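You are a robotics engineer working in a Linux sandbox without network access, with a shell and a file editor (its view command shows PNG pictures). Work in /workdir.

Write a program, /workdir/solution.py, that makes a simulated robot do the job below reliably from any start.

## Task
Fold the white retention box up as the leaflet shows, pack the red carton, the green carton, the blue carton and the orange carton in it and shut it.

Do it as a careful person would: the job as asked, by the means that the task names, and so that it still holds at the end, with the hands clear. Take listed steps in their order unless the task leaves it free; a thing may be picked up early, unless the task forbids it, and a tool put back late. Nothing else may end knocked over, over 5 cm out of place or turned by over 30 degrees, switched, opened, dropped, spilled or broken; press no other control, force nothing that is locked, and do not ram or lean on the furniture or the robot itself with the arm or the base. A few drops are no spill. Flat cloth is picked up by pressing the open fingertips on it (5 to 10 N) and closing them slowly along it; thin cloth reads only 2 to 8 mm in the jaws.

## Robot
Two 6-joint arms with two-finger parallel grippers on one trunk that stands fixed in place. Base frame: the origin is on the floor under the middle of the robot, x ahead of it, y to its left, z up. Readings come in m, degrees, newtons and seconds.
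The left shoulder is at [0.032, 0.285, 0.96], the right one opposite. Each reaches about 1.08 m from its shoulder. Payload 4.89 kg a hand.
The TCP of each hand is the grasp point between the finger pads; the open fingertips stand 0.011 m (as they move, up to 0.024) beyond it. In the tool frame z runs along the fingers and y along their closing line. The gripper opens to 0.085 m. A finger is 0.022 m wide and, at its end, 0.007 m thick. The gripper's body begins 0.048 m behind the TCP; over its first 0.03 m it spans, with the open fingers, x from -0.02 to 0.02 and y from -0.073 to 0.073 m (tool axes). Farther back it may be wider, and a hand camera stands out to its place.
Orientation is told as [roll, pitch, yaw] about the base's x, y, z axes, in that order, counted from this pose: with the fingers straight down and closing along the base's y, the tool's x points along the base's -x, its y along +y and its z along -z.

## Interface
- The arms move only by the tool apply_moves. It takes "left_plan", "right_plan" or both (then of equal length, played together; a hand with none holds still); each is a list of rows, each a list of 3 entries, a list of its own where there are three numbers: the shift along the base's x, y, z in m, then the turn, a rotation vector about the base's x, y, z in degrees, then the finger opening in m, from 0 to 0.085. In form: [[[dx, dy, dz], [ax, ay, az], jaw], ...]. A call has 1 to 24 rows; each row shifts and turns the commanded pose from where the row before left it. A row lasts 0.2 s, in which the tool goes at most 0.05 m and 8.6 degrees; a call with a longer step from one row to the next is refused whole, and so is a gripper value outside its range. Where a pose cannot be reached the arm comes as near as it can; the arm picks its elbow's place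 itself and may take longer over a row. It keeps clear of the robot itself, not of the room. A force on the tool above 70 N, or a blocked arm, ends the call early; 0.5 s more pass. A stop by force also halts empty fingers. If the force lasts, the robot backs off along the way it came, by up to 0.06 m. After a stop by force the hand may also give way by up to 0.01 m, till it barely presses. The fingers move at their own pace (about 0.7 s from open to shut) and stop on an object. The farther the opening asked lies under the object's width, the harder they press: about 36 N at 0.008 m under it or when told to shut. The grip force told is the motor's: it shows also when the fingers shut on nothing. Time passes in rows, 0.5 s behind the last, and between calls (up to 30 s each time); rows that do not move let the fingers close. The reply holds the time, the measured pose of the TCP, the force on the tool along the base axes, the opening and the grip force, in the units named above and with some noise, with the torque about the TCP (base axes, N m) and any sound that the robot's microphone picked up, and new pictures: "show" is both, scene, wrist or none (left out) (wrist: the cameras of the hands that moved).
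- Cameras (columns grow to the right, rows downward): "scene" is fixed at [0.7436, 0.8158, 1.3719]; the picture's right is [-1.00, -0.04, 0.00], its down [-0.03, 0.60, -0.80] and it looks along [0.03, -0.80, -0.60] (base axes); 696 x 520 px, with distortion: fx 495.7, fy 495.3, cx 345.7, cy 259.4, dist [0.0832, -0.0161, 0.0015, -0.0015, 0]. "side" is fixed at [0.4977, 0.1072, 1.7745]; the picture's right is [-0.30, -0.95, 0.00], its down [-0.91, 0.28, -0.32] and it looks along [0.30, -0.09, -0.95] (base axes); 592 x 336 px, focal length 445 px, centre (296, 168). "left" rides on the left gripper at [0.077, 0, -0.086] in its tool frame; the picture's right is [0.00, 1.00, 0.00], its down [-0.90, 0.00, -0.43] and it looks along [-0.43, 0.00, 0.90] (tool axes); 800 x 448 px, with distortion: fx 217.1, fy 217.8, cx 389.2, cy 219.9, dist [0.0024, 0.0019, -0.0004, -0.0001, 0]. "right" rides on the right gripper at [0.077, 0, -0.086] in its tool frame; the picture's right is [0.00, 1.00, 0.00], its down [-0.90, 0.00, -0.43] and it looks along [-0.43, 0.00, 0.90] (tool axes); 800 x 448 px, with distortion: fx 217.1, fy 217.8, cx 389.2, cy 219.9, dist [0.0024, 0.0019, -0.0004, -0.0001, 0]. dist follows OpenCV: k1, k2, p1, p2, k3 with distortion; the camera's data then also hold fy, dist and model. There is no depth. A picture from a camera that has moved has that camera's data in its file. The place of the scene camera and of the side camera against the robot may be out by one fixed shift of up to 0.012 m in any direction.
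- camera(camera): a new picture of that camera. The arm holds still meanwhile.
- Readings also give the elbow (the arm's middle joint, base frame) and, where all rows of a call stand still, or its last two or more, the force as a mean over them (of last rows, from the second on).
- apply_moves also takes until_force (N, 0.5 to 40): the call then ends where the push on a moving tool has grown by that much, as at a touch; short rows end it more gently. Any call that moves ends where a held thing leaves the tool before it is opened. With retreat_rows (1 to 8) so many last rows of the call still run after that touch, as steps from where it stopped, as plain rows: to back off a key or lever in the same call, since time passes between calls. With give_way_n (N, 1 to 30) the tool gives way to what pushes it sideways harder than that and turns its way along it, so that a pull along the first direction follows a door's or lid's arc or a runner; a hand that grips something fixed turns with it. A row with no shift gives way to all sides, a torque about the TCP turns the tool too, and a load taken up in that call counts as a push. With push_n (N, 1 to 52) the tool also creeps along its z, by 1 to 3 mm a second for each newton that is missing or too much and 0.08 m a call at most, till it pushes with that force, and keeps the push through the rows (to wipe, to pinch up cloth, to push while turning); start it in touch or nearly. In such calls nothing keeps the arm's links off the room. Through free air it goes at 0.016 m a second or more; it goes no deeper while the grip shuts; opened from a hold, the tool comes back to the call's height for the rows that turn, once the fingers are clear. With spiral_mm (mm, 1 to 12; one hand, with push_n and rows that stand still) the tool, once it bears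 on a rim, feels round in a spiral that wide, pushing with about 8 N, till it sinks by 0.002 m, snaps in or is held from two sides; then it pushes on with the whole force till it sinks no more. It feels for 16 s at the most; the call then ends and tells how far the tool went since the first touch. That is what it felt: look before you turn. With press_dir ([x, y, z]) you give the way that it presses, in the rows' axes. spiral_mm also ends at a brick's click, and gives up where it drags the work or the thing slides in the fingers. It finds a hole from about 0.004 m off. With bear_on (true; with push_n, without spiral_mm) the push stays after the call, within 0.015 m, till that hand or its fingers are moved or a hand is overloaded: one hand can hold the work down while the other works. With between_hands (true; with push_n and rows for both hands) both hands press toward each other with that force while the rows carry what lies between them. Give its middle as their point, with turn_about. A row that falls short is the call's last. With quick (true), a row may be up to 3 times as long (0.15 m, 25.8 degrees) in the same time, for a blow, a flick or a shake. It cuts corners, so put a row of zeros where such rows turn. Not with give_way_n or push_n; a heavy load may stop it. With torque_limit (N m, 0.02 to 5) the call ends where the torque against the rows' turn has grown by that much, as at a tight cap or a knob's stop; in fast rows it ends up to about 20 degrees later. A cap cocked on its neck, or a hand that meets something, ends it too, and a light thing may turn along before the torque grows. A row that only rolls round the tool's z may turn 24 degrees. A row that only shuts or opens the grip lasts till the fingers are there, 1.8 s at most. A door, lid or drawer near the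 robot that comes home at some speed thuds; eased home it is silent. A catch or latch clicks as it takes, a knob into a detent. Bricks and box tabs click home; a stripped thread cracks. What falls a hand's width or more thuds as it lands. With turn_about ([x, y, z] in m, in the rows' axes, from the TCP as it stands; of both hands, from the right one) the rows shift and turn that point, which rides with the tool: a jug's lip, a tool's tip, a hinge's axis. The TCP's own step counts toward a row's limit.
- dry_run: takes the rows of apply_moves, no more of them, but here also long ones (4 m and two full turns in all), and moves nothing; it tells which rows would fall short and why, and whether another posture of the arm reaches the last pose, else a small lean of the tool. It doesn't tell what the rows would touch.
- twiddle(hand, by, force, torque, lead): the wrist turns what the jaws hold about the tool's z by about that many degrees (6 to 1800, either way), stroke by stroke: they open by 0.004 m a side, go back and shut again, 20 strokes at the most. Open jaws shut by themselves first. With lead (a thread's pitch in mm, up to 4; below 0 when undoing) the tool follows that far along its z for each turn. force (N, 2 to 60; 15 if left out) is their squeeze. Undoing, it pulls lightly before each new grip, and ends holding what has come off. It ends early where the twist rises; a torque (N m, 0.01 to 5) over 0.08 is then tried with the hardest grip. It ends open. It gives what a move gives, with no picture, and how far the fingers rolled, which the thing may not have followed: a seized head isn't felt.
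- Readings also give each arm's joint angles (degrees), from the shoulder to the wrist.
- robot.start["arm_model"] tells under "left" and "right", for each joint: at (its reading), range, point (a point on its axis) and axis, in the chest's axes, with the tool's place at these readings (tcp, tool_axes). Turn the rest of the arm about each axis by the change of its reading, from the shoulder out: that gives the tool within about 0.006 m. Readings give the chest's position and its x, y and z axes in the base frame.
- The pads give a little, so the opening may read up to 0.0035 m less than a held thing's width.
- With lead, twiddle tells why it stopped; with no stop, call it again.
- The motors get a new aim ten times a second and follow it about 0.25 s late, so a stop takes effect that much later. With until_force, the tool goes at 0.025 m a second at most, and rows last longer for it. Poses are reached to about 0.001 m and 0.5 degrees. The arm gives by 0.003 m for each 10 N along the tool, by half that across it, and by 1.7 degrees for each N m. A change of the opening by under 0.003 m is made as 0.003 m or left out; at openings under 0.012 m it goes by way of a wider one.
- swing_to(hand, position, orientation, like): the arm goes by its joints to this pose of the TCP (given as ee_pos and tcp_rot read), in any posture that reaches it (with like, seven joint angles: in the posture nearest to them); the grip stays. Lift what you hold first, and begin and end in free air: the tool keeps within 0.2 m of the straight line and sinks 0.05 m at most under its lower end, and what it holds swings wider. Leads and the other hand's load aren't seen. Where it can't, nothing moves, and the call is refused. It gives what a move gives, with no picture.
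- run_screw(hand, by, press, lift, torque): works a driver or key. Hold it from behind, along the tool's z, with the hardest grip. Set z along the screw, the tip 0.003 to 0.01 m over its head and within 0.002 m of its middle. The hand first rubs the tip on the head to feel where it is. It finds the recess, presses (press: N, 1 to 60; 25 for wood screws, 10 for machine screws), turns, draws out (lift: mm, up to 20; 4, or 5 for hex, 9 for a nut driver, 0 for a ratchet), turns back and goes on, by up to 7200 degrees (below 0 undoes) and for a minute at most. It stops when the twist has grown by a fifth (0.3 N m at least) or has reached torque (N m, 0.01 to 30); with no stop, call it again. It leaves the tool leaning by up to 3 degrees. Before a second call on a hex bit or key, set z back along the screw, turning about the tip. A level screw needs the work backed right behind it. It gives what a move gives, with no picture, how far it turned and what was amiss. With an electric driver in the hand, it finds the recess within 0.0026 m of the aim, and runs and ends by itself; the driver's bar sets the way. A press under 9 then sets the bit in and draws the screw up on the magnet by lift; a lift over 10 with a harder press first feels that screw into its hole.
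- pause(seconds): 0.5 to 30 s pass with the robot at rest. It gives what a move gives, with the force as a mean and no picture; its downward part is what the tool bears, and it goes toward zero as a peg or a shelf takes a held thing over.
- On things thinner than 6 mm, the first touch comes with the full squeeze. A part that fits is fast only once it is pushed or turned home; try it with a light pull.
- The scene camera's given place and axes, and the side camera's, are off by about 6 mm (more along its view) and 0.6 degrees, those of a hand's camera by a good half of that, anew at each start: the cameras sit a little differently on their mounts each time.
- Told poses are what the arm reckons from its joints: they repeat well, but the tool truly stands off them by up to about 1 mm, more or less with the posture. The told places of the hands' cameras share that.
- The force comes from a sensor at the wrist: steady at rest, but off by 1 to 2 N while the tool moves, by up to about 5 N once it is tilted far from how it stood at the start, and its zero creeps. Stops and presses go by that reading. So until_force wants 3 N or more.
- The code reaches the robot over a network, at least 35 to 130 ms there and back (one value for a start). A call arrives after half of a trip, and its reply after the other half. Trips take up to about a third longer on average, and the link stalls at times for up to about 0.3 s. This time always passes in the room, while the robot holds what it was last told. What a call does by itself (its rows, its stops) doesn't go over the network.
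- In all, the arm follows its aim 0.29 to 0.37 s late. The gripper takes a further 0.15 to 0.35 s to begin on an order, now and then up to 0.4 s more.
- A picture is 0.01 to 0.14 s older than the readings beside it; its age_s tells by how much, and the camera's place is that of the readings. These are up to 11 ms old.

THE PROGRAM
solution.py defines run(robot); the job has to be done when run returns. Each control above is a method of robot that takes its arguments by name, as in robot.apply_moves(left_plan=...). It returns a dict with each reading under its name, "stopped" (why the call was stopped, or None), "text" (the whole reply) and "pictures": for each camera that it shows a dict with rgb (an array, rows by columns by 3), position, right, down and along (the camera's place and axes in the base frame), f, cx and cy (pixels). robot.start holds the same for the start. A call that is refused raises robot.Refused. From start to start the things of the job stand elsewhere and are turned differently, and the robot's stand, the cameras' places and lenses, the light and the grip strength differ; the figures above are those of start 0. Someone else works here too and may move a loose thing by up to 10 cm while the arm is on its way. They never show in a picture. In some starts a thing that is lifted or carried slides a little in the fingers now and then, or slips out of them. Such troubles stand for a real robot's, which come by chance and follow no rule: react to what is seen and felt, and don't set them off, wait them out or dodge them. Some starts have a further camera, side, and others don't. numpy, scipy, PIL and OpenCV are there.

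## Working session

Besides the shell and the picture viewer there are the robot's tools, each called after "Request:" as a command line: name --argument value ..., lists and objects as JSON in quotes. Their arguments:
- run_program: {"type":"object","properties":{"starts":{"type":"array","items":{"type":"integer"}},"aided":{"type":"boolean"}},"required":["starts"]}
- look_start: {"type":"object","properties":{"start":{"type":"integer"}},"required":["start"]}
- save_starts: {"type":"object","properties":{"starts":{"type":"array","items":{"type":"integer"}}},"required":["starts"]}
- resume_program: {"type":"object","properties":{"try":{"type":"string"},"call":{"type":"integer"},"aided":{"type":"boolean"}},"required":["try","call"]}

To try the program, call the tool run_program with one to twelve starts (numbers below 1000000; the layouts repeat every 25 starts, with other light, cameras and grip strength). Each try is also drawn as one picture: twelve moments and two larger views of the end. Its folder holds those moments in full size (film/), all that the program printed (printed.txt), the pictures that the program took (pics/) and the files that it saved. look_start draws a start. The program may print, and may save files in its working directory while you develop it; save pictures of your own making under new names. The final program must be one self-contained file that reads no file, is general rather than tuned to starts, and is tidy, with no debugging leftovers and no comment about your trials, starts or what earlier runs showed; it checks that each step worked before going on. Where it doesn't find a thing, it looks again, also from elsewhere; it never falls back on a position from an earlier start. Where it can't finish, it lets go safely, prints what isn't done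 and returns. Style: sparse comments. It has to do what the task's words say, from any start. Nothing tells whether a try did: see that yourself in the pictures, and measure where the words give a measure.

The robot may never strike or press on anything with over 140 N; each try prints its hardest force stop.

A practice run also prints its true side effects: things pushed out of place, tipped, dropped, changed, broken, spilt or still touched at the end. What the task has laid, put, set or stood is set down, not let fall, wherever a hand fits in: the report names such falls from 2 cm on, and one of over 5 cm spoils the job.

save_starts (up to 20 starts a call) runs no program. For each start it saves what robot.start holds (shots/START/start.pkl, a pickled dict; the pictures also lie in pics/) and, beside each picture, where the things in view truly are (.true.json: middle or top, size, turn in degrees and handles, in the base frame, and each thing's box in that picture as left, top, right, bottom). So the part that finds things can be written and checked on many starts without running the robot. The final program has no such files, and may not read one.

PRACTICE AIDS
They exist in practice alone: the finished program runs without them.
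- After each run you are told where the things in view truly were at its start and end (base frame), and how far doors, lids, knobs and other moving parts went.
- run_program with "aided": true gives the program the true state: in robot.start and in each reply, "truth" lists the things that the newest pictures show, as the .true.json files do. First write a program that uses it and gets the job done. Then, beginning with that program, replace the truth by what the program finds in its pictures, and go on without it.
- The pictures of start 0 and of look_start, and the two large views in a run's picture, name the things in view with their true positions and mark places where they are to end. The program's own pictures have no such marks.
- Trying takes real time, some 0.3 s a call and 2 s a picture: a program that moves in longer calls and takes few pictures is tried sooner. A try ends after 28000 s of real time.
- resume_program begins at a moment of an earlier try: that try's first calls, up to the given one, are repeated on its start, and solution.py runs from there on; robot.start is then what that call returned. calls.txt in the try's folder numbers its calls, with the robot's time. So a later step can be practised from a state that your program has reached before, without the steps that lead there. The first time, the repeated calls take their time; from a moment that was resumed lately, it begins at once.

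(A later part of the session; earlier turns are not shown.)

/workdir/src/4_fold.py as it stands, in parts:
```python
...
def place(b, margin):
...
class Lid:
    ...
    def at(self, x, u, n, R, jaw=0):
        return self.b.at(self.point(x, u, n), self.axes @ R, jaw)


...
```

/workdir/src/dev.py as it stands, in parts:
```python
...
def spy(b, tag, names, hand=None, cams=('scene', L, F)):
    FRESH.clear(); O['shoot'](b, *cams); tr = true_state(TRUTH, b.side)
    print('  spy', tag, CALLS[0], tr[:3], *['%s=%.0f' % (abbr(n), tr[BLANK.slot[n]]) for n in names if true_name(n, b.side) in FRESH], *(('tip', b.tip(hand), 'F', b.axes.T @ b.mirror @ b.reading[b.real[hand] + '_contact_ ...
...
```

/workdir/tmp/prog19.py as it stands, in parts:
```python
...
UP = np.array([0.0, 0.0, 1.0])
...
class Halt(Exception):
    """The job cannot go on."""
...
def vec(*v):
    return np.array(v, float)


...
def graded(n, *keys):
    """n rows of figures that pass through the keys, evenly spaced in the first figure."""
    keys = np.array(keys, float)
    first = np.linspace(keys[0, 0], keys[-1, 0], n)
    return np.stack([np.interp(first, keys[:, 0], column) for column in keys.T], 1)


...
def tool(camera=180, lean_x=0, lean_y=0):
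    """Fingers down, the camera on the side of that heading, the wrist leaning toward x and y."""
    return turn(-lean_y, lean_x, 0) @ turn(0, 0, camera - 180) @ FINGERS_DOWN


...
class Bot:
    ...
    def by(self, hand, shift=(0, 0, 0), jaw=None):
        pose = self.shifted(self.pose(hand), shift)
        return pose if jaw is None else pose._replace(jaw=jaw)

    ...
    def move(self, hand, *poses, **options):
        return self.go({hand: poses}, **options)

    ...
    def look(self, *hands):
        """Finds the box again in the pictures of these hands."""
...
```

```bash
cd /workdir; cat src/2_see.py; ls dev runs
```

```text
# Seeing

def rectangle(x0, x1, y0, y1):
    return [(x0, y0), (x1, y0), (x1, y1), (x0, y1)]


def symmetric(*half):
    return [*half] + [(-x, y) for x, y in half[::-1]]


Panel = namedtuple('Panel', 'parent crease outward outline')
Edges = namedtuple('Edges', 'index face points normals signed band')


def die_cut():
    inner = symmetric((88.3, -136.4), (85.5, -186.6), (67, -186.6), (65, -189.8), (36, -189.8), (34, -186.6))
    ear = np.array([(94.5, 73.2), (142.5, 73.2), (142.5, 112.5), (132.5, 132.4), (94.5, 132.4)])
    wing = np.array([(87, 136), (95.8, 138), (104.7, 143.7), (113.3, 153), (121.5, 165.3), (129.4, 181),
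                     (131.7, 190), (131.7, 248.5), (87, 266)])
    panels = {
        'base': Panel(None, None, None, rectangle(-91.4, 91.4, -76.5, 76.5)),
        'front': Panel('base', (0, -76.5), (0, -1), rectangle(-92, 92, -129.6, -76.5)),
        'top': Panel('front', (0, -129.6), (0, -1), rectangle(-88.5, 88.5, -136.4, -129.6)),
        'inner': Panel('top', (0, -136.4), (0, -1), inner),
        'back': Panel('base', (0, 76.5), (0, 1), rectangle(-91.4, 91.4, 76.5, 129.7)),
        'lid': Panel('back', (0, 129.7), (0, 1), rectangle(-87, 87, 129.7, 272.7)),
        'flap': Panel('lid', (0, 272.7), (0, 1), symmetric((82.5, 272.7), (70.7, 317.5))),
    }
    for sx, side in SIDE.items():
        panels[side] = Panel('base', (sx * 91.4, 0), (sx, 0), rectangle(sx * 91.4, sx * 144.4, -73.2, 73.2))
        panels[f'{side} wing'] = Panel('lid', (sx * 87, 0), (sx, 0), wing * [sx, 1])
        for sy, end in END.items():
            panels[f'{side} {end} ear'] = Panel(side, (0, sy * 73.2), (0, sy), ear * [sx, sy])
    return panels


class Blank:
    """The jointed card. Its state is x, y, yaw and then the angle of each crease."""

    def __init__(self):
        self.panels = die_cut()
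        self.names = list(self.panels)
        self.slot = {name: 3 + i for i, name in enumerate(self.names[1:])}
        self.map = np.full((1300, 1300), 255, np.uint8)
        samples = []
        for k, panel in enumerate(self.panels.values()):
            outline = np.array(panel.outline, float)
            if cv2.contourArea(outline.astype('f4'), True) < 0:
                outline = outline[::-1]
            cv2.fillPoly(self.map, [np.round(2 * outline + 650).astype('i4')], k)
            for a, side in zip(outline, np.roll(outline, -1, 0) - outline):
                n = int(norm(side) / 4)
                samples += [(k, *a + side * (i + 0.5) / n, 0, *side / norm(side), 0) for i in range(n)]
        samples = np.array(samples)
        self.owner, self.point, self.tangent = samples[:, 0].astype(int), samples[:, 1:4], samples[:, 4:]
        self.neighbour = self.label(self.point + 1.2 * np.cross(self.tangent, UP))

    def label(self, q):
        i = np.clip(2 * q[..., :2] + 650.5, 0, 1299).astype(int)
        return self.map[i[..., 1], i[..., 0]]

    def branch(self, names):
        """Which outline samples move with these creases."""
        names = list(names)
        for name, panel in self.panels.items():
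            if panel.parent in names:
                names.append(name)
        return np.isin(self.owner, [self.names.index(name) for name in names])

    def frames(self, state):
        hinged = list(self.panels.values())[1:]
        axes = np.array([(p.outward[1], -p.outward[0], 0) for p in hinged])
        R, t = [turn(0, 0, state[2])], [vec(state[0], state[1], TABLE + 1.5)]
        for panel, bend in zip(hinged, Rotation.from_rotvec(axes * np.radians(state[3:, None])).as_matrix()):
            k = self.names.index(panel.parent)
            R.append(R[k] @ bend)
            t.append(t[k] + (R[k] - R[-1]) @ vec(*panel.crease, 0))
        return np.array(R), np.array(t)

    def points(self, frames, index, face):
        R, t = (a[self.owner[index]] for a in frames)
        return np.einsum('nij,nj->ni', R, self.point[index] + np.outer(face, 1.5 * UP)) + t

    def edges(self, state, view, which=True):
        """The borders that a view shows. Where signed, the picture darkens along the normal."""
        R, t = frames = self.frames(state)
        eye = np.einsum('kij,ki->kj', R, view.position - t)
        faces, cut = np.sign(eye[:, 2]), self.neighbour == 255
        index = np.flatnonzero(which & (cut | (faces[self.owner] != faces[self.neighbour * ~cut])))
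        axes, face, cut = R[self.owner[index]], faces[self.owner[index]], cut[index]
        shown, reverse = self.points(frames, index, face), self.points(frames, index, -face)
        u = view.project(shown)
        along = view.project(shown + np.einsum('nij,nj->ni', axes, self.tangent[index])) - u
        normals = along[:, ::-1] * [-1, 1] * (view.handed * face / (norm(along) + 1e-9))[:, None]
        # A cut edge shows as a tan band with a border on either side.
        band = ((view.project(reverse) - u) * normals).sum(1) * cut
        signed = (band > 0.5) | cut & (axes[:, 2, 2] > 0.97)
        keep = norm(along) > 0.25 * view.K[0, 0] / norm(shown - view.position)
        pairs = (index, index), (face, -face), (shown, reverse), (normals, -normals), (signed, signed), (band, band)
        edges = Edges(*(np.concatenate([a[keep], b[keep & (band > 1.5)]]) for a, b in pairs))
        local = np.einsum('kij,kni->knj', R, edges.points - t[:, None])
        share = local[..., 2] / (local[..., 2] - eye[:, None, 2] + 1e-9)
        crossed = self.label(local + share[..., None] * (eye[:, None] - local)) == np.arange(len(R))[:, None]
        hidden = (crossed & (share < 1) & (share * norm(edges.points - view.position) > 2)).any(0)
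        keep = ~hidden & view.sample(view.clear, view.project(edges.points))
        return Edges(*(a[keep] for a in edges))


BLANK = Blank()


def square(size):
    return np.ones((size, size), 'u1')


class View:
    """A picture, freed of distortion, with its camera in the working frame."""

    def __init__(self, name, picture, mirror, mount):
        self.name, self.handed, self.slopes = name, np.linalg.det(mirror), {}
        self.K = np.array([[picture['f'], 0, picture['cx']], [0, picture.get('fy', picture['f']), picture['cy']], UP])
        self.rgb = cv2.undistort(np.asarray(picture['rgb'], 'f4'), self.K, vec(*picture.get('dist', np.zeros(5))))
        self.told_position = mirror @ picture['position'] * 1000
        self.told_axes = np.array([picture['right'], picture['down'], picture['along']]) @ mirror
        self.correct(mount)
        grey = self.rgb[..., :2].mean(2)
        self.white = np.percentile(grey, 90)
        self.grey = grey / self.white
        dark = (cv2.blur(self.rgb.max(2), (3, 3)) < 0.3 * self.white).astype('u1')
        robot = cv2.morphologyEx(cv2.morphologyEx(dark, cv2.MORPH_OPEN, square(9)), cv2.MORPH_CLOSE, square(25))
        self.clear = cv2.dilate(np.pad(robot[3:-3, 3:-3], 3, constant_values=1), square(11)) == 0
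        self.tint = np.median((self.rgb + 1)[self.clear] / (grey + 1)[self.clear, None], axis=0)
        warmth = cv2.GaussianBlur(self.rgb / self.tint @ [1, 0, -1] / self.white, (0, 0), 1.2)
        self.tan = cv2.morphologyEx(warmth, cv2.MORPH_TOPHAT, square(11))
        self.tan -= 2 * np.median(self.tan)

    def correct(self, mount):
        self.position = self.told_position + mount[:3] @ self.told_axes
        self.axes = turn(*mount[3:]) @ self.told_axes

    def project(self, points):
        q = (points - self.position) @ (self.K @ self.axes).T
        return q[..., :2] / np.maximum(q[..., 2:], 1e-3)

    def ground(self, u, z):
        ray = np.linalg.solve(self.K @ self.axes, [*u, 1])
        return self.position + ray * (z - self.position[2]) / min(ray[2], -1e-6)

    @staticmethod
    def sample(image, u):
        rows, columns = image.shape[:2]
        return image[np.clip(u[..., 1] + 0.5, 0, rows - 1).astype(int),
                     np.clip(u[..., 0] + 0.5, 0, columns - 1).astype(int)]

    def slope(self, blur):
        """How steeply the picture darkens, in units of the faintest edge that counts."""
        if blur not in self.slopes:
            smooth = cv2.GaussianBlur(self.grey, (0, 0), blur)
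            self.slopes[blur] = np.dstack(np.gradient(smooth)[::-1]) * float(-np.hypot(blur, 1) / 0.03)
        return self.slopes[blur]

    def bands(self, edges, u):
        """How fully each cut edge shows its colour."""
        middle = u + edges.normals * edges.band[:, None] / 2
        return np.clip(self.sample(self.tan, middle) / (0.02 * edges.band.clip(1, 5)), 0, 1)

    def agreement(self, edges, blur, shift=0):
        u = self.project(edges.points + shift)
        slope = self.sample(self.slope(blur), u)
        across = (slope * edges.normals).sum(-1)
        across = np.where(edges.signed, across, abs(across))
        score = np.clip(across / 1.5, 0, 1) * (across / (norm(slope) + 1e-6)) ** 4 - 0.3
        score = np.where(edges.band > 1.2, 1.5 * self.bands(edges, u) + score / 2 - 0.3, score)
        return (score * self.sample(self.clear, u)).sum(-1)

    def match(self, edges, reach):
        """Whether each border is found within reach along its normal, and where."""
        if not len(edges.index):
            return np.zeros(0, bool), np.zeros((0, 2))
        u, normals, offsets = self.project(edges.points), edges.normals, np.arange(-reach - 0.5, reach + 0.6, 0.5)
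        line = (u[:, None] + offsets[:, None] * normals[:, None]).astype('f4')
        slope = cv2.remap(self.slope(0.8), line[..., 0], line[..., 1], cv2.INTER_CUBIC)
        across = (slope * normals[:, None]).sum(2)
        across = np.where(edges.signed[:, None], across, abs(across))
        inner = across[:, 1:-1]
        peak = (inner > 1) & (inner >= across[:, 2:]) & (inner > across[:, :-2])
        peak &= ((across > 0.8 * norm(slope)) & self.sample(self.clear, line))[:, 1:-1]
        rows, best = np.arange(len(u)), np.where(peak, inner.clip(0, 3) - 2 * abs(offsets[1:-1]) / reach, -9).argmax(1)
        a, b, c = (across[rows, best + k] for k in range(3))
        offset = offsets[best + 1] + 0.25 * (a - c) / np.minimum(a - 2 * b + c, -1e-6)
        return peak[rows, best], u + normals * offset[:, None]


def support(state, views, which=True):
    """The share of the expected borders that the pictures bear out."""
    found = []
    for view in views:
        edges = BLANK.edges(state, view, which)
        found += [*view.match(edges, 1.5)[0] | (edges.band > 1.2) & (view.bands(edges, view.project(edges.points)) > 0.7)]
    return sum(found) / (len(found) + 20)


def refine(state, views, creases=0.0, which=True, reaches=(8, 6, 4, 3, 2), mounts=None):
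    """Fits the state, and the mounts if given, to the pictures; creases is how far each angle may be off."""
    n, mounts = len(state), mounts or {}

    def misses(z, matches):
        for view in views:
            if view.name in mounts:
                view.correct(z[n:].reshape(-1, 6)[list(mounts).index(view.name)])
        frames = BLANK.frames(z[:n])
        return np.concatenate([((view.project(BLANK.points(frames, e.index, e.face)) - u) * e.normals).sum(1)[found]
                               for view, e, found, u in matches])

    z = prior = np.concatenate([state, *mounts.values()])
    spread = np.r_[10, 10, 3, np.zeros(n - 3) + creases, np.tile([3, 3, 3, 0.4, 0.4, 0.4], len(mounts))]
    free, belief = np.eye(len(z))[spread > 0], np.diag(spread[spread > 0] ** -2.0)
    for reach in reaches:
        expected = [BLANK.edges(z[:n], view, which) for view in views]
        matches = [(view, e, *view.match(e, reach)) for view, e in zip(views, expected)]
        miss = misses(z, matches)
        J = np.transpose([misses(z + 0.01 * step, matches) - miss for step in free]) / 0.01
        change = np.zeros(len(free))
        for _ in range(6):
            weighted = J.T * 0.5 / (1 + ((miss + J @ change) / (0.25 * reach)) ** 2)
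            change = -np.linalg.solve(weighted @ J + belief, weighted @ miss + belief @ free @ (z - prior))
        z = z + change @ free
        misses(z, matches)
    mounts.update(zip(list(mounts), z[n:].reshape(-1, 6)))
    return z[:n]


def locate(state, views, span, yaws, step, which=True):
    """Searches a grid of places around the state for the card as it is folded."""
    grid = np.array(list(product(*[np.arange(-r, r + 1, step) for r in span], [0.0])))
    places = []
    for yaw in yaws:
        trial, score = state.copy(), 0
        trial[2] += yaw
        for view in views:
            edges = BLANK.edges(trial, view, which)
            k = max(1, len(edges.index) // 90)
            score += k * view.agreement(Edges(*(a[::k] for a in edges)), 0.35 * step, grid[:, None])
        trial[:2] += grid[score.argmax(), :2]
        places.append((score.max(), trial))
    places.sort(key=lambda place: -place[0])
    return max((refine(trial, views, which=which) for _, trial in places[:5]), key=lambda s: support(s, views, which))


def evidence(state, views, names):
    return sum(view.agreement(BLANK.edges(state, view, BLANK.branch(names)), 1.2) for view in views)


def scan(state, views, names, expected, cost=0):
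    """Tries the angles of one crease, or of two at once; they change only on good evidence."""
    slots = [BLANK.slot[name] for name in names]
    span, step = (180, 1.5) if len(names) == 1 else (24, 2)
    least = -50 if names[0].endswith(('ear', 'wing')) else -4
    trials = []
    for angles in product(*[np.arange(max(a - span, least), min(a + span, 115), step) for a in state[slots]]):
        trials.append(state.copy())
        trials[-1][slots] = angles

    def merit(trial):
        return evidence(trial, views, names) - np.sqrt(abs(trial - expected)[slots]).sum()

    best = max(trials, key=merit)
    return best if merit(best) > max(merit(state), 0) + cost else state


def fit_creases(state, views, bent):
    fit, singles = state, [[name] for name in BLANK.slot if name in bent]
    pairs = [pair for pair in (['front', 'top'], ['back', 'lid']) if bent >= set(pair)]
    for names in singles + pairs + singles:
        fit = scan(fit, views, names, state)
    for name in BLANK.slot:
        if name not in bent and support(fit, views, BLANK.owner == BLANK.names.index(name)) < 0.4:
            fit = scan(fit, views, [name], state, cost=15)
    return refine(fit, views, [4 if name in bent else 0.5 for name in BLANK.slot], reaches=(4, 3, 2))


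def track(state, views, bent):
    """The card's new state, or None; bent names the creases whose angles are in doubt."""
    def guesses(steady):
        yield refine(state, views, which=steady)
        yield state
        yield locate(state, views, (16, 16), range(-6, 7, 2), 4, steady)
        yield locate(state, views, (120, 120), range(-32, 33, 4), 8, steady)

    best, most = None, 0.45
    for guess in guesses(~BLANK.branch(bent)):
        fit = fit_creases(guess, views, bent)
        if support(fit, views) > most:
            best, most = fit, support(fit, views)
        if most > 0.72:
            break
    return best


def table_edge(view):
    """Where the table's front edge lies in x, or None."""
    x, y = np.meshgrid(np.arange(480, 720.0), view.position[1] + np.arange(-300, 301, 6), indexing='ij')
    u = view.project(np.dstack([x, y, np.full_like(x, TABLE)]))
    strip = np.where(view.sample(view.clear, u)[..., None], view.sample(view.rgb, u), np.nan)
    steps = norm(np.ma.median(np.ma.masked_invalid(strip[6:] - strip[:-6]), axis=1).filled(0))
    steps *= np.isfinite(strip[6:] + strip[:-6])[..., 0].mean(1) > 0.5
    weights = np.maximum(steps - steps.max() / 2, 0) * (abs(np.arange(len(steps)) - steps.argmax()) < 8)
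    return np.average(x[3:-3, 0], weights=weights) if steps.max() > 8 else None


HUES = {'red': (358, 11), 'green': (143, 30), 'blue': (230, 18), 'orange': (24, 11)}
STANCES = [(vec(66, 36, 21), 0), (vec(66, 21, 36), 0.7), (vec(36, 21, 66), 0.7)]
CORNERS = np.array(list(product((-0.5, 0.5), repeat=3)))
FAN = np.array([cos(np.arange(0, 360, 15)), sin(np.arange(0, 360, 15))])


class Carton(namedtuple('Carton', 'p yaw size misfit')):
    def corners(self):
        return self.p + CORNERS * self.size @ turn(0, 0, -self.yaw)

    def distance(self, points):
        outside = abs((points - self.p) @ turn(0, 0, self.yaw)) - self.size / 2
        return norm(np.maximum(outside[:, :2], 0)).min()


def patches(view, colour):
    """The pixels of each patch of a carton's colour."""
    hue, saturation, value = cv2.split(cv2.cvtColor(view.rgb / view.tint, cv2.COLOR_RGB2HSV))
    middle, width = HUES[colour]
    off = abs((hue - middle + 180) % 360 - 180)
    strong = (off < width) & (saturation > 0.5) & (value > 0.2 * view.white)
    faint = (off < width + 5) & (saturation > 0.25) & (value > 0.15 * view.white)
    _, labels = cv2.connectedComponents(cv2.dilate(faint.astype('u1'), square(5)))
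    return [np.argwhere(faint & (labels == k))[:, ::-1] for k in np.flatnonzero(np.bincount(labels[strong]) > 25)]


def fit_carton(view, pixels, size, doubt):
    """The block on the table whose outline best wraps the pixels."""
    reach = (pixels @ FAN).max(0)
    x, y, z = middle = view.ground(pixels.mean(0), TABLE + size[2] / 2)
    scale = abs((middle - view.position) @ view.axes[2]) / view.K[0, 0]

    def gaps(q):
        return (view.project(Carton(vec(q[0], q[1], z), q[2], size, 0).corners()) @ FAN).max(0) - reach

    fit = least_squares(gaps, min(([x, y, a] for a in range(0, 180, 12)), key=lambda q: np.var(gaps(q))), max_nfev=12)
    return Carton(vec(*fit.x[:2], z), fit.x[2], size, scale * (np.sqrt(np.mean(fit.fun ** 2)) + doubt))


def find_carton(views, colour, edge):
    fits = []
    for view in views:
        for pixels in patches(view, colour):
            x, y, _ = view.ground(pixels.mean(0), TABLE + 10)
            if edge - 20 < x < edge + 650 and abs(y) < 640:
                fits += [fit_carton(view, pixels, *stance) for stance in STANCES]
    return min((fit for fit in fits if fit.misfit < 8), key=lambda fit: fit.misfit, default=None)


dev:
aid.py
camlib.py
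carry.py
core.py
data.py
e1.py
e2.py
e3.py
ev.py
find.py
fitgeo.py
fl.py
fold.py
g1.py
g10.py
g2.py
g3.py
g4.py
g5.py
g6.py
g7.py
g8.py
g9.py
kin.py
lay.py
lib1.py
log.txt
looks.pkl
m1.py
m2.py
m3.py
main.py
o1.py
o2.py
old
r1.py
r2.py
rep.py
see.py
snaps.pkl
t2.py
t3.py
t4.py
tk.py
v1.py

runs:
003_start19
004_start19
005_start19
006_start19
007_start19
008_start19
009_start19
010_start19
011_start19
012_start19
013_start19
014_start19
015_start19
016_start19
017_start19
018_start19
019_start19
020_start19
021_start19
022_start19
023_start19
024_start19
025_start19
026_start19
027_start19
028_start19
029_start19
030_start19
031_start19
032_start0
032_start10
032_start24
033_start0
033_start24
034_start0
034_start24
035_start14
035_start23
035_start24
036_start0
036_start19
036_start5
037_start19
038_start19
039_start19
040_start19
041_start0
041_start14
041_start24
041_start7
```

```bash
cd /workdir; ./show 041_start7 5 6 | head -60; echo; ./show 036_start5 5 6 | head -40; ls start0/pics; cat dev/t4.py | head -30
```

```text
== step 5 fold and lock the front wall call 173
L22 attempt t=362 [623.1 -19.5 -0.] sup 0.86 err [0.1 -0.5 -0.] far=90
L23 hold t=370 [622.8 -19.5 -0.1] sup 0.87 err [-0.2 -0.5 -0.1]
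 . lift 191 r tip [-77.7 -88.8 70.2] F [-0.6 -0. 1.3] w 0.0
L24 fold_front t=387 [621.9 -18.4 -0.5] sup 0.80 err [-2.1 0.6 -0.5] front=48(47)
 . sweep 199 r tip [-29.6 -82.9 93.4] F [0.1 -2.2 -0.3] w 0.0
 . sweep 200 r tip [-29.5 -63.6 70.1] F [0.5 -2.9 8.1] w 0.0
 . sweep 201 r tip [-29.4 -56.6 55.1] F [0.6 -5.5 10.1] w 0.0
 . sweep 203 r tip [-31. -37.6 27.4] F [0.4 1.1 6.8] w 0.0
 . tuck 206 r tip [-30.5 -115.6 125.3] F [0.5 -1.1 0.2] w 85.1
L25 tuck t=408 [624. -20.7 -0.1] sup 0.78 err [-1. -1.7 -0.1] front=51(52) top=62(55) inner=22(17) near=90(90) NFE=81(88) far=91(90) FFE=84(88)
 . tuck 210 r tip [-29.7 -44.2 64.6] F [-1.3 -3.4 0.6] w 85.1
 . tuck 211 r tip [-28.9 -54.9 56.3] F [1.6 -7.3 2.5] w 67.0
 . tuck 212 r tip [-29.1 -53.8 50.9] F [0.6 -9.6 12.2] w 65.1
 . tuck 213 r tip [-29.3 -54.1 39.] F [3.5 -13.4 7.9] w 61.4
 . tuck 214 r tip [-29.4 -54.3 34.6] F [5.6 -11.8 9.4] w 58.5
 . tuck 215 r tip [-29.6 -54.3 30.8] F [5.7 -5.7 10.7] w 54.4
 . tuck 216 r tip [-31.1 -55.3 22.8] F [6.9 9.5 4.9] w 46.6
 . tuck 217 r tip [-30.5 -61.6 20.9] F [7.9 19.3 0.1] w 44.0
 . tuck 220 r tip [-31.1 -68. 16.6] F [-3.6 -10.9 0.4] w 22.6
 . tuck 221 r tip [-31.3 -71.1 17.2] F [-2. -4.7 -8.5] w 9.6
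 . tuck 222 r tip [-30.4 -71.8 17.] F [-3.3 -1.1 -8.6] w 9.6
 . tuck 223 r tip [-30.9 -71.7 18.4] F [0.1 1.1 1.5] w 30.7
 . seat 225 r tip [-10.2 -72.7 84.8] F [-0.2 -0.2 0.2] w 0.0
 . seat 227 r tip [-9.7 -72.8 53.7] F [-9. -5.1 36.9] w 0.0
 . seat 229 r tip [19.8 -74. 85.6] F [-0.2 -0.5 -0.1] w 0.0
 . seat 231 r tip [20.2 -72.1 53.6] F [-8.7 -2.1 36.7] w 0.0
 . seat 233 r tip [-30.4 -73.5 85.9] F [0.3 -0.7 0.] w 0.0
 . seat 235 r tip [-29.7 -72.3 53.6] F [-9.2 -2.5 37.6] w 0.0
L26 attempt t=458 [626.4 -19.4 0.7] sup 0.78 err [-0.6 -0.4 -0.3] front=48(48) top=27(44) inner=86(67)
L27 hold t=468 [626.4 -19.4 0.7] sup 0.76 err [-0.6 -0.4 -0.3] top=27(44) inner=86(67)
 . tuck 248 r tip [-28.9 -115.3 124.9] F [0.2 -1.2 0.3] w 84.7
L28 tuck t=471 [626.1 -19.9 0.8] sup 0.78 err [-0.9 -0.9 -0.2] top=27(44) inner=86(67)
 . tuck 252 r tip [-29.8 -44.4 65.3] F [-0.1 -4. 1.2] w 85.1
 . tuck 253 r tip [-29.8 -52.1 54.2] F [1.3 -3.4 1.2] w 62.9
 . tuck 254 r tip [-29.8 -52. 46.3] F [1.2 -3.8 0.8] w 60.3
 . tuck 255 r tip [-30.5 -52.6 39.3] F [0.4 -3.6 1.1] w 57.0
 . tuck 256 r tip [-29.8 -54.1 32.4] F [0.4 -4.1 1.9] w 49.2
 . tuck 257 r tip [-29.7 -56.1 27.9] F [0.3 -2.4 1.9] w 44.0
 . tuck 258 r tip [-29.8 -60.5 23.5] F [0.4 -2.6 1.5] w 36.3
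 . tuck 259 r tip [-30.2 -64.3 21.1] F [-0.7 0.5 0.] w 27.8
 . tuck 260 r tip [-29.4 -67.4 17.5] F [-0.4 0.6 1.7] w 21.5
 . tuck 261 r tip [-30.1 -72.5 16.4] F [6.1 1.9 -10.3] w 9.2
 . tuck 262 r tip [-30.2 -72.6 16.4] F [5.6 4. -10.6] w 9.2
 . tuck 263 r tip [-30.1 -72.4 17.] F [1.2 1.7 0.5] w 30.7
 . seat 265 r tip [-9.9 -73.4 85.] F [-0.3 -0.1 -0.1] w 0.0
 . seat 267 r tip [-10. -72.2 53.9] F [-9.5 -2.5 38.3] w 0.0
 . seat 269 r tip [19.8 -72.8 85.9] F [-0.4 -0.4 -0.5] w 0.0
 . seat 271 r tip [20.9 -72.8 53.6] F [-8.2 -4.3 38.4] w 0.0
 . seat 273 r tip [-30.1 -73.6 84.9] F [0.1 -0.3 -0.2] w 0.0
 . seat 275 r tip [-30.4 -72.4 53.8] F [-11.2 -3.5 38.4] w 0.0
L29 attempt t=516 [628.7 -19.8 0.6] sup 0.79 err [-0.3 -0.8 -0.4] front=51(49) top=25(44) inner=85(67)
L30 attempt t=534 [623. -20.6 -0.] sup 0.80 err [0. -0.6 -0.] top=25(43) inner=85(67) far=90 FFE=90(87)
L31 hold t=542 [623. -20.7 -0.] sup 0.78 err [0. -0.7 -0.] top=25(43) inner=85(67) FFE=90(87)
 . tuck 299 r tip [-29.3 -115.2 124.4] F [0.2 -1.3 0.2] w 85.1
L32 tuck t=546 [622.6 -21.5 -0.] sup 0.78 err [-1.4 -1.5 -0.] top=25(43) inner=85(67) FFE=90(87)
 . tuck 303 r tip [-30.2 -43.9 65.] F [0.5 -3.9 1.4] w 85.1
 . tuck 304 r tip [-29.7 -52.5 54.1] F [0.6 -3.6 0.9] w 62.9
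 . tuck 305 r tip [-29.7 -51.6 45.7] F [0.2 -3.9 1.] w 60.3
 . tuck 306 r tip [-30.3 -53.4 39.5] F [0.8 -3.6 1.1] w 57.3

== step 5 fold and lock the front wall call 166
L24 attempt t=350 [628.8 -20.4 0.2] sup 0.74 err [0.8 0.6 0.2]
L25 hold t=357 [628.9 -21.2 0.3] sup 0.73 err [0.9 -0.2 0.3] far=86(90)
 . lift 182 r tip [-77.4 -87.9 70.] F [-0.5 -3. -0.1] w 0.0
L26 fold_front t=373 [629.9 -21.5 0.1] sup 0.70 err [0.9 -0.5 0.1] front=49(48) far=86(90)
 . sweep 189 r tip [-29.2 -83.4 93.4] F [-0. -3.2 -1.2] w 0.0
 . sweep 190 r tip [-29.3 -63.7 69.8] F [1. -3.3 8.1] w 0.0
 . sweep 191 r tip [-29.6 -56.8 55.3] F [1.1 -6.4 10.9] w 0.0
 . sweep 193 r tip [-30.2 -37.2 29.] F [0.8 1.2 7.] w 0.0
 . tuck 196 r tip [-29.3 -114.2 124.9] F [-0.3 -1.9 -0.1] w 85.3
L27 tuck t=393 [631.4 -22.1 0.2] sup 0.58 err [2.4 -1.1 0.2] front=51(52) top=67(55) inner=31(17) far=86(90) FFE=93(90)
 . tuck 199 r tip [-29. -44.1 65.5] F [-0.2 -4.3 1.1] w 85.3
 . tuck 200 r tip [-30.1 -51.9 53.1] F [-0. -3.2 0.5] w 62.3
 . tuck 201 r tip [-29.8 -51.6 46.7] F [-0.9 -2.1 0.6] w 59.5
 . tuck 202 r tip [-29.9 -52.8 39.2] F [-0.8 -1.9 1.2] w 56.1
 . tuck 203 r tip [-30. -53.6 32.6] F [-1. -1.9 1.9] w 51.2
 . tuck 204 r tip [-29.9 -56.9 28.3] F [-0.7 -0.3 1.6] w 44.0
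 . tuck 205 r tip [-30.4 -59.5 23.] F [0.4 2.4 1.] w 36.9
 . tuck 206 r tip [-30.4 -64.7 20.4] F [-0.3 4.1 0.7] w 28.5
 . tuck 207 r tip [-29.8 -67.1 18.8] F [-1.8 2.5 3.7] w 22.0
 . tuck 208 r tip [-29.3 -73.6 20.8] F [1.9 -0.3 2.7] w 9.3
 . tuck 209 r tip [-29.3 -73.6 20.8] F [2.6 -0.5 8.6] w 9.3
 . tuck 210 r tip [-29.4 -73.2 21.6] F [1. -0.2 0.2] w 30.1
 . seat 212 r tip [-10.7 -73.3 85.5] F [0.4 -0.4 -0.4] w 0.0
 heard click, click
 . seat 214 r tip [-9.6 -71.2 53.8] F [-7.5 0.1 36.7] w 0.0
L28 attempt t=430 [630.8 -21.8 0.3] sup 0.78 err [0.8 0.2 0.3] front=91(90)
== step 6 fold the back wall up call 220
000_left.json
000_left.png
000_right.json
000_right.png
000_scene.json
000_scene.png
000_side.json
000_side.png
import rep, time, numpy as np, pickle, sys, os
from lay import layout
T = layout(int(sys.argv[1])); b = T['white retention box']; os.system('../src/build dev out=../tmp/prog%s.py' % sys.argv[1])
kw = dict(mu=0.9, mut=0.4, box=(*b['centre'][:2], b['yaw']), cartons={n: (*T[n + ' carton']['centre'][:2], T[n + ' carton']['yaw']) for n in rep.COL})
S, ns = rep.play(['../tmp/prog%s.py' % sys.argv[1]], **{**kw, **(eval('dict(%s)' % sys.argv[2]) if len(sys.argv) > 2 else {})})
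if len(sys.argv) > 3: exec(sys.argv[3], ns)
t = time.time(); ns['run'](S); print('%.0f s sim, %.0f s real, %d calls, gap %.3f' % (S.d.time, time.time() - t, S.calls, S.gap), S.touch, getattr(S, 'hgap', None), {k: round(float(v)) for k, v in S.minq.items()})
pickle.dump(S.frames, open('../tmp/frames.pkl', 'wb'))
```

View /workdir/start0/pics/000_scene.png

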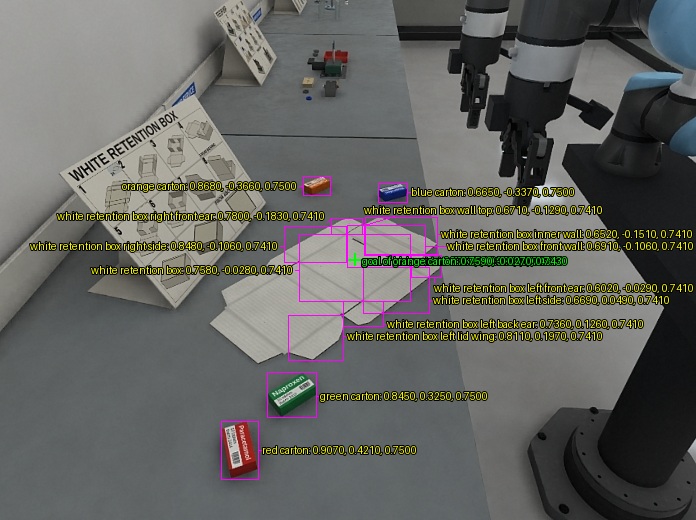

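```bash
cd /workdir; cat > src/x3.py <<'EOF'
N = ['front', 'top', 'inner', 'near', 'far', 'near front ear', 'far front ear']
def tuck(b):
    def pose(y, z, lean, gap, jaw=None):
        straddle = b.at(vec(-30, y, z), tool(180, 0, -lean), gap, (0, -gap / 2))
        return straddle if jaw is None else straddle._replace(jaw=jaw)
    b.move(F, b.at(vec(-30, -115, 125), tool(180, 0, -35), 85), still=3)
    b.look(F)
    b.move(F, pose(-140, 70, 35, 85), pose(-118, 36, 35, 85))
    b.move(F, pose(-78, 40, 35, 85), step=8, still=1); spy(b, 'up', N, F)
    for z, lean, gap in ((36, 35, 62.3), (31.2, 29.5, 60.3), (27.6, 24, 56.2), (24.8, 18.5, 50.5), (22.6, 13.3, 43.5),
                         (20.8, 8.8, 35.6), (20, 4.6, 27.3), (17, 0, 21)):
        b.move(F, pose(-78, z, lean, gap), step=10, still=1); spy(b, z, N, F)
    b.move(F, *[pose(-78, z, 0, gap, jaw) for z, gap, jaw in graded(8, (17.5, 20, 12), (23, 10, 0))], still=1); spy(b, 'pinch', N, F)
    b.move(F, b.by(F, jaw=30), still=2); spy(b, 'open', N, F)
    b.move(F, b.by(F, 70 * UP)); spy(b, 'off', N, F)
    raise Halt('end')
def fold(b, act, least, margin=15):
    place(b, margin); act(b)
EOF
src/build dev exp=x3 resume=041_start7:5
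```

```text
/workdir/runs/041_start7 call 173
```

Request:
resume_program --try "041_start7" --call 173 --aided true

```text
start 7: the program ran to its end; ended at 444 s after 85 calls; force stops 1, the hardest at 70 N; side effects: none; picture: runs/042_start7/film.png
truly, at the start (base frame, m): white retention box middle [0.802, 0.025, 0.741], turned 174.0 degrees; red carton middle [0.804, 0.282, 0.75], turned 3.0 degrees; white retention box inside top [0.801, 0.023, 0.743], turned 174.0 degrees; green carton middle [0.726, 0.403, 0.75], turned 96.0 degrees; blue carton middle [0.762, -0.427, 0.75], turned -171.0 degrees; orange carton middle [0.66, -0.356, 0.75], turned 69.0 degrees; white retention box right front ear middle [0.694, 0.139, 0.741], turned to -0.0 degrees (shut 90.0, open 0.0); white retention box right lid wing middle [0.674, -0.168, 0.741], turned to 0.0 degrees (shut 90.0, open 0.0); white retention box inner wall middle [0.818, 0.187, 0.741], turned to -0.0 degrees (shut 90.0, open 0.0); white retention box wall top middle [0.815, 0.157, 0.741], turned to -0.0 degrees (shut 90.0, open 0.0); white retention box lid flap middle [0.772, -0.268, 0.741], turned to 0.0 degrees (shut 90.0, open 0.0); white retention box front wall middle [0.812, 0.128, 0.741], turned to -0.0 degrees (shut 90.0, open 0.0); white retention box right back ear middle [0.674, -0.065, 0.741], turned to 0.0 degrees (shut 90.0, open 0.0); white retention box lid middle [0.781, -0.175, 0.741], turned to 0.0 degrees (shut 90.0, open 0.0); white retention box right side middle [0.684, 0.037, 0.741], turned to -0.0 degrees (shut 90.0, open 0.0)
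truly, at the end (base frame, m): white retention box middle [0.62, 0.034, 0.741], turned 176.0 degrees; red carton middle [0.804, 0.282, 0.75], turned 3.0 degrees; white retention box inside top [0.62, 0.032, 0.743], turned 176.0 degrees; green carton middle [0.726, 0.403, 0.75], turned 96.0 degrees; blue carton middle [0.762, -0.427, 0.75], turned -171.0 degrees; orange carton middle [0.659, -0.396, 0.75], turned 68.0 degrees; white retention box lid flap middle [0.602, -0.26, 0.742], turned to 0.0 degrees (shut 90.0, open 0.0); white retention box wall top middle [0.627, 0.144, 0.787], turned to 31.1 degrees (shut 90.0, open 0.0); white retention box left lid wing middle [0.714, -0.177, 0.742], turned to 1.1 degrees (shut 90.0, open 0.0); white retention box inner wall middle [0.625, 0.121, 0.802], turned to 68.8 degrees (shut 90.0, open 0.0); white retention box lid middle [0.608, -0.167, 0.742], turned to -0.5 degrees (shut 90.0, open 0.0); white retention box left front ear middle [0.686, 0.104, 0.768], turned to 87.7 degrees (shut 90.0, open 0.0); white retention box front wall middle [0.626, 0.127, 0.762], turned to 51.8 degrees (shut 90.0, open 0.0); white retention box right front ear middle [0.563, 0.112, 0.768], turned to 87.6 degrees (shut 90.0, open 0.0); white retention box left back ear middle [0.677, -0.043, 0.768], turned to 90.4 degrees (shut 90.0, open 0.0); white retention box right lid wing middle [0.5, -0.164, 0.742], turned to 0.0 degrees (shut 90.0, open 0.0)
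truly, parts that move: white retention box right front ear turns from 90 (shut) to 0 (open) degrees: -0 at the start, -69.4 to 140 on the way, 87.6 at the end; white retention box right lid wing turns from 90 (shut) to 0 (open) degrees: 0 at the start, 0 to 0 on the way, 0 at the end; white retention box inner wall turns from 90 (shut) to 0 (open) degrees: -0 at the start, -0 to 119.1 on the way, 68.8 at the end; white retention box wall top turns from 90 (shut) to 0 (open) degrees: -0 at the start, -0 to 98.5 on the way, 31.1 at the end; white retention box lid flap turns from 90 (shut) to 0 (open) degrees: 0 at the start, 0 to 0 on the way, 0 at the end; white retention box front wall turns from 90 (shut) to 0 (open) degrees: -0 at the start, -0 to 90.7 on the way, 51.8 at the end; white retention box right back ear turns from 90 (shut) to 0 (open) degrees: 0 at the start, -69.4 to 152.8 on the way, 87.4 at the end; white retention box lid turns from 90 (shut) to 0 (open) degrees: 0 at the start, -0.5 to 0.2 on the way, -0.5 at the end
```

```bash
cd /workdir; grep -v '^  \. \(hold\|inspect\|slide\)' runs/042_start7/log.txt | sed 's/  */ /g; s/\[ /[/g' | cut -c1-170; ls runs/042_start7/pics | tail -40 | tr '\n' ' '
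```

```text
== step 5 fold and lock the front wall call 0
L0 attempt t=362 [623. -19.3 -0.2] sup 0.85 cpu 1 err [-0. -0.3 -0.2] far=90
L1 hold t=370 [623. -19.6 -0.2] sup 0.86 cpu 0 err [0. -0.6 -0.2]
 . lift 18 r tip [-78. -87.7 70.2] F [-1. 0.3 0.7] w 0.0
 . fold_front 22 r tip [25. -109.1 135.6] F [-0.5 -0.3 0. ] w 0.0
L2 fold_front t=387 [621.9 -18.5 -0.5] sup 0.82 cpu 0 err [-2.1 0.5 -0.5] front=48(47)
 . sweep 26 r tip [-30.2 -83.3 92.9] F [0.3 -2.5 0.2] w 0.0
 . sweep 27 r tip [-29.4 -64.2 71. ] F [0.7 -3.3 8.2] w 0.0
 . sweep 28 r tip [-29.4 -56. 55. ] F [0.3 -5.9 10.9] w 0.0
 . sweep 30 r tip [-30.9 -37.1 28.6] F [1.8 1.3 6. ] w 0.0
 . tuck 33 r tip [-30.2 -115.3 124.8] F [0.2 -0.9 0.1] w 85.1
L3 tuck t=407 [623.3 -19.6 -0.3] sup 0.84 cpu 1 err [-0.7 -0.6 -0.3] front=53(52) top=51(55) inner=22(16) near=91(90) NFE=82(88) far=91(91) FFE=84(88)
 . tuck 37 r tip [-30.2 -44. 65.2] F [-0.5 -3.5 0.7] w 85.1
 spy up 40 [624. -19. 0.] front=86 top=55 inner=16 near=90 far=90 NFE=89 FFE=89 tip [-30.2 -44. 65.2] F [-0.5 -3.5 0.7]
 . tuck 41 r tip [-29.8 -56.1 54.6] F [1.6 -8.5 0.5] w 67.7
 spy 36 44 [624. -19. 0.] front=79 top=57 inner=20 near=90 far=90 NFE=89 FFE=89 tip [-29.8 -56.1 54.6] F [1.6 -8.5 0.5]
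 . tuck 45 r tip [-29.6 -53.8 51.7] F [-3. -11.2 8.7] w 66.2
 spy 31.2 48 [624. -19. 0.] front=80 top=60 inner=22 near=90 far=90 NFE=89 FFE=89 tip [-29.6 -53.8 51.7] F [-3. -11.2 8.7]
 . tuck 49 r tip [-29.8 -54.4 41.9] F [-0.3 -14.8 11.8] w 64.0
 spy 27.6 52 [624. -18. 0.] front=76 top=72 inner=25 near=90 far=90 NFE=89 FFE=89 tip [-29.8 -54.4 41.9] F [-0.3 -14.8 11.8]
 . tuck 53 r tip [-29.7 -55.1 32.5] F [-2.2 -14.9 9.2] w 59.2
 spy 24.8 56 [625. -18. 0.] front=73 top=83 inner=28 near=90 far=90 NFE=89 FFE=89 tip [-29.7 -55.1 32.5] F [-2.2 -14.9 9.2]
 . tuck 57 r tip [-29.6 -54.9 30.3] F [0.4 -9.5 7.9] w 57.3
 spy 22.6 60 [625. -18. 0.] front=75 top=73 inner=42 near=90 far=90 NFE=90 FFE=89 tip [-29.6 -54.9 30.3] F [0.4 -9.5 7.9]
 . tuck 61 r tip [-29.6 -55.7 25.1] F [4.5 4.1 3.6] w 52.9
 spy 20.8 64 [625. -18. 0.] front=78 top=49 inner=75 near=90 far=90 NFE=89 FFE=89 tip [-29.6 -55.7 25.1] F [4.5 4.1 3.6]
 . tuck 65 r tip [-29.6 -60.7 22.6] F [6.8 15.6 0.2] w 50.0
 spy 20 68 [624. -21. 0.] front=81 top=30 inner=99 near=90 far=90 NFE=89 FFE=89 tip [-29.6 -60.7 22.6] F [6.8 15.6 0.2]
 . tuck 69 r tip [-29.4 -65.8 21.5] F [9.1 23.9 0.1] w 48.5
 spy 17 72 [624. -24. 1.] front=83 top=18 inner=113 near=90 far=90 NFE=89 FFE=89 tip [-29.4 -65.8 21.5] F [9.1 23.9 0.1]
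 . tuck 73 r tip [-29.6 -72.3 20.9] F [13.7 25.3 -4.6] w 48.1
 spy pinch 76 [622. -30. 3.] front=84 top=17 inner=114 near=90 far=91 NFE=89 FFE=89 tip [-29.6 -72.3 20.9] F [13.7 25.3 -4.6]
 . tuck 77 r tip [-28.7 -70.5 20.2] F [-0.5 1.9 1.4] w 46.6
 spy open 80 [623. -28. 3.] front=85 top=14 inner=119 near=90 far=91 NFE=89 FFE=89 tip [-28.7 -70.5 20.2] F [-0.5 1.9 1.4]
 stop: stopped in row 2 (right hand): the force on the tool passed its limit at 70 N (the reading
 !! Blocked stopped in row 2 (right hand): the force on the tool passed its limit at 70 N (t in tuck
Stopped: stopped in row 2 (right hand): the force on the tool passed its limit at 70 N (the readings are from after the stop); the commanded pose is now the measured one.
264_right.json 264_right.png 265_left.json 265_left.png 267_scene.json 267_scene.png 268_right.json 268_right.png 269_left.json 269_left.png 271_scene.json 271_scene.png 272_right.json 272_right.png 273_left.json 273_left.png 275_scene.json 275_scene.png 276_right.json 276_right.png 277_left.json 277_left.png 279_scene.json 279_scene.png 280_right.json 280_right.png 281_left.json 281_left.png 283_scene.json 283_scene.png 284_right.json 284_right.png 285_left.json 285_left.png 287_scene.json 287_scene.png 288_right.json 288_right.png 289_left.json 289_left.png 
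```

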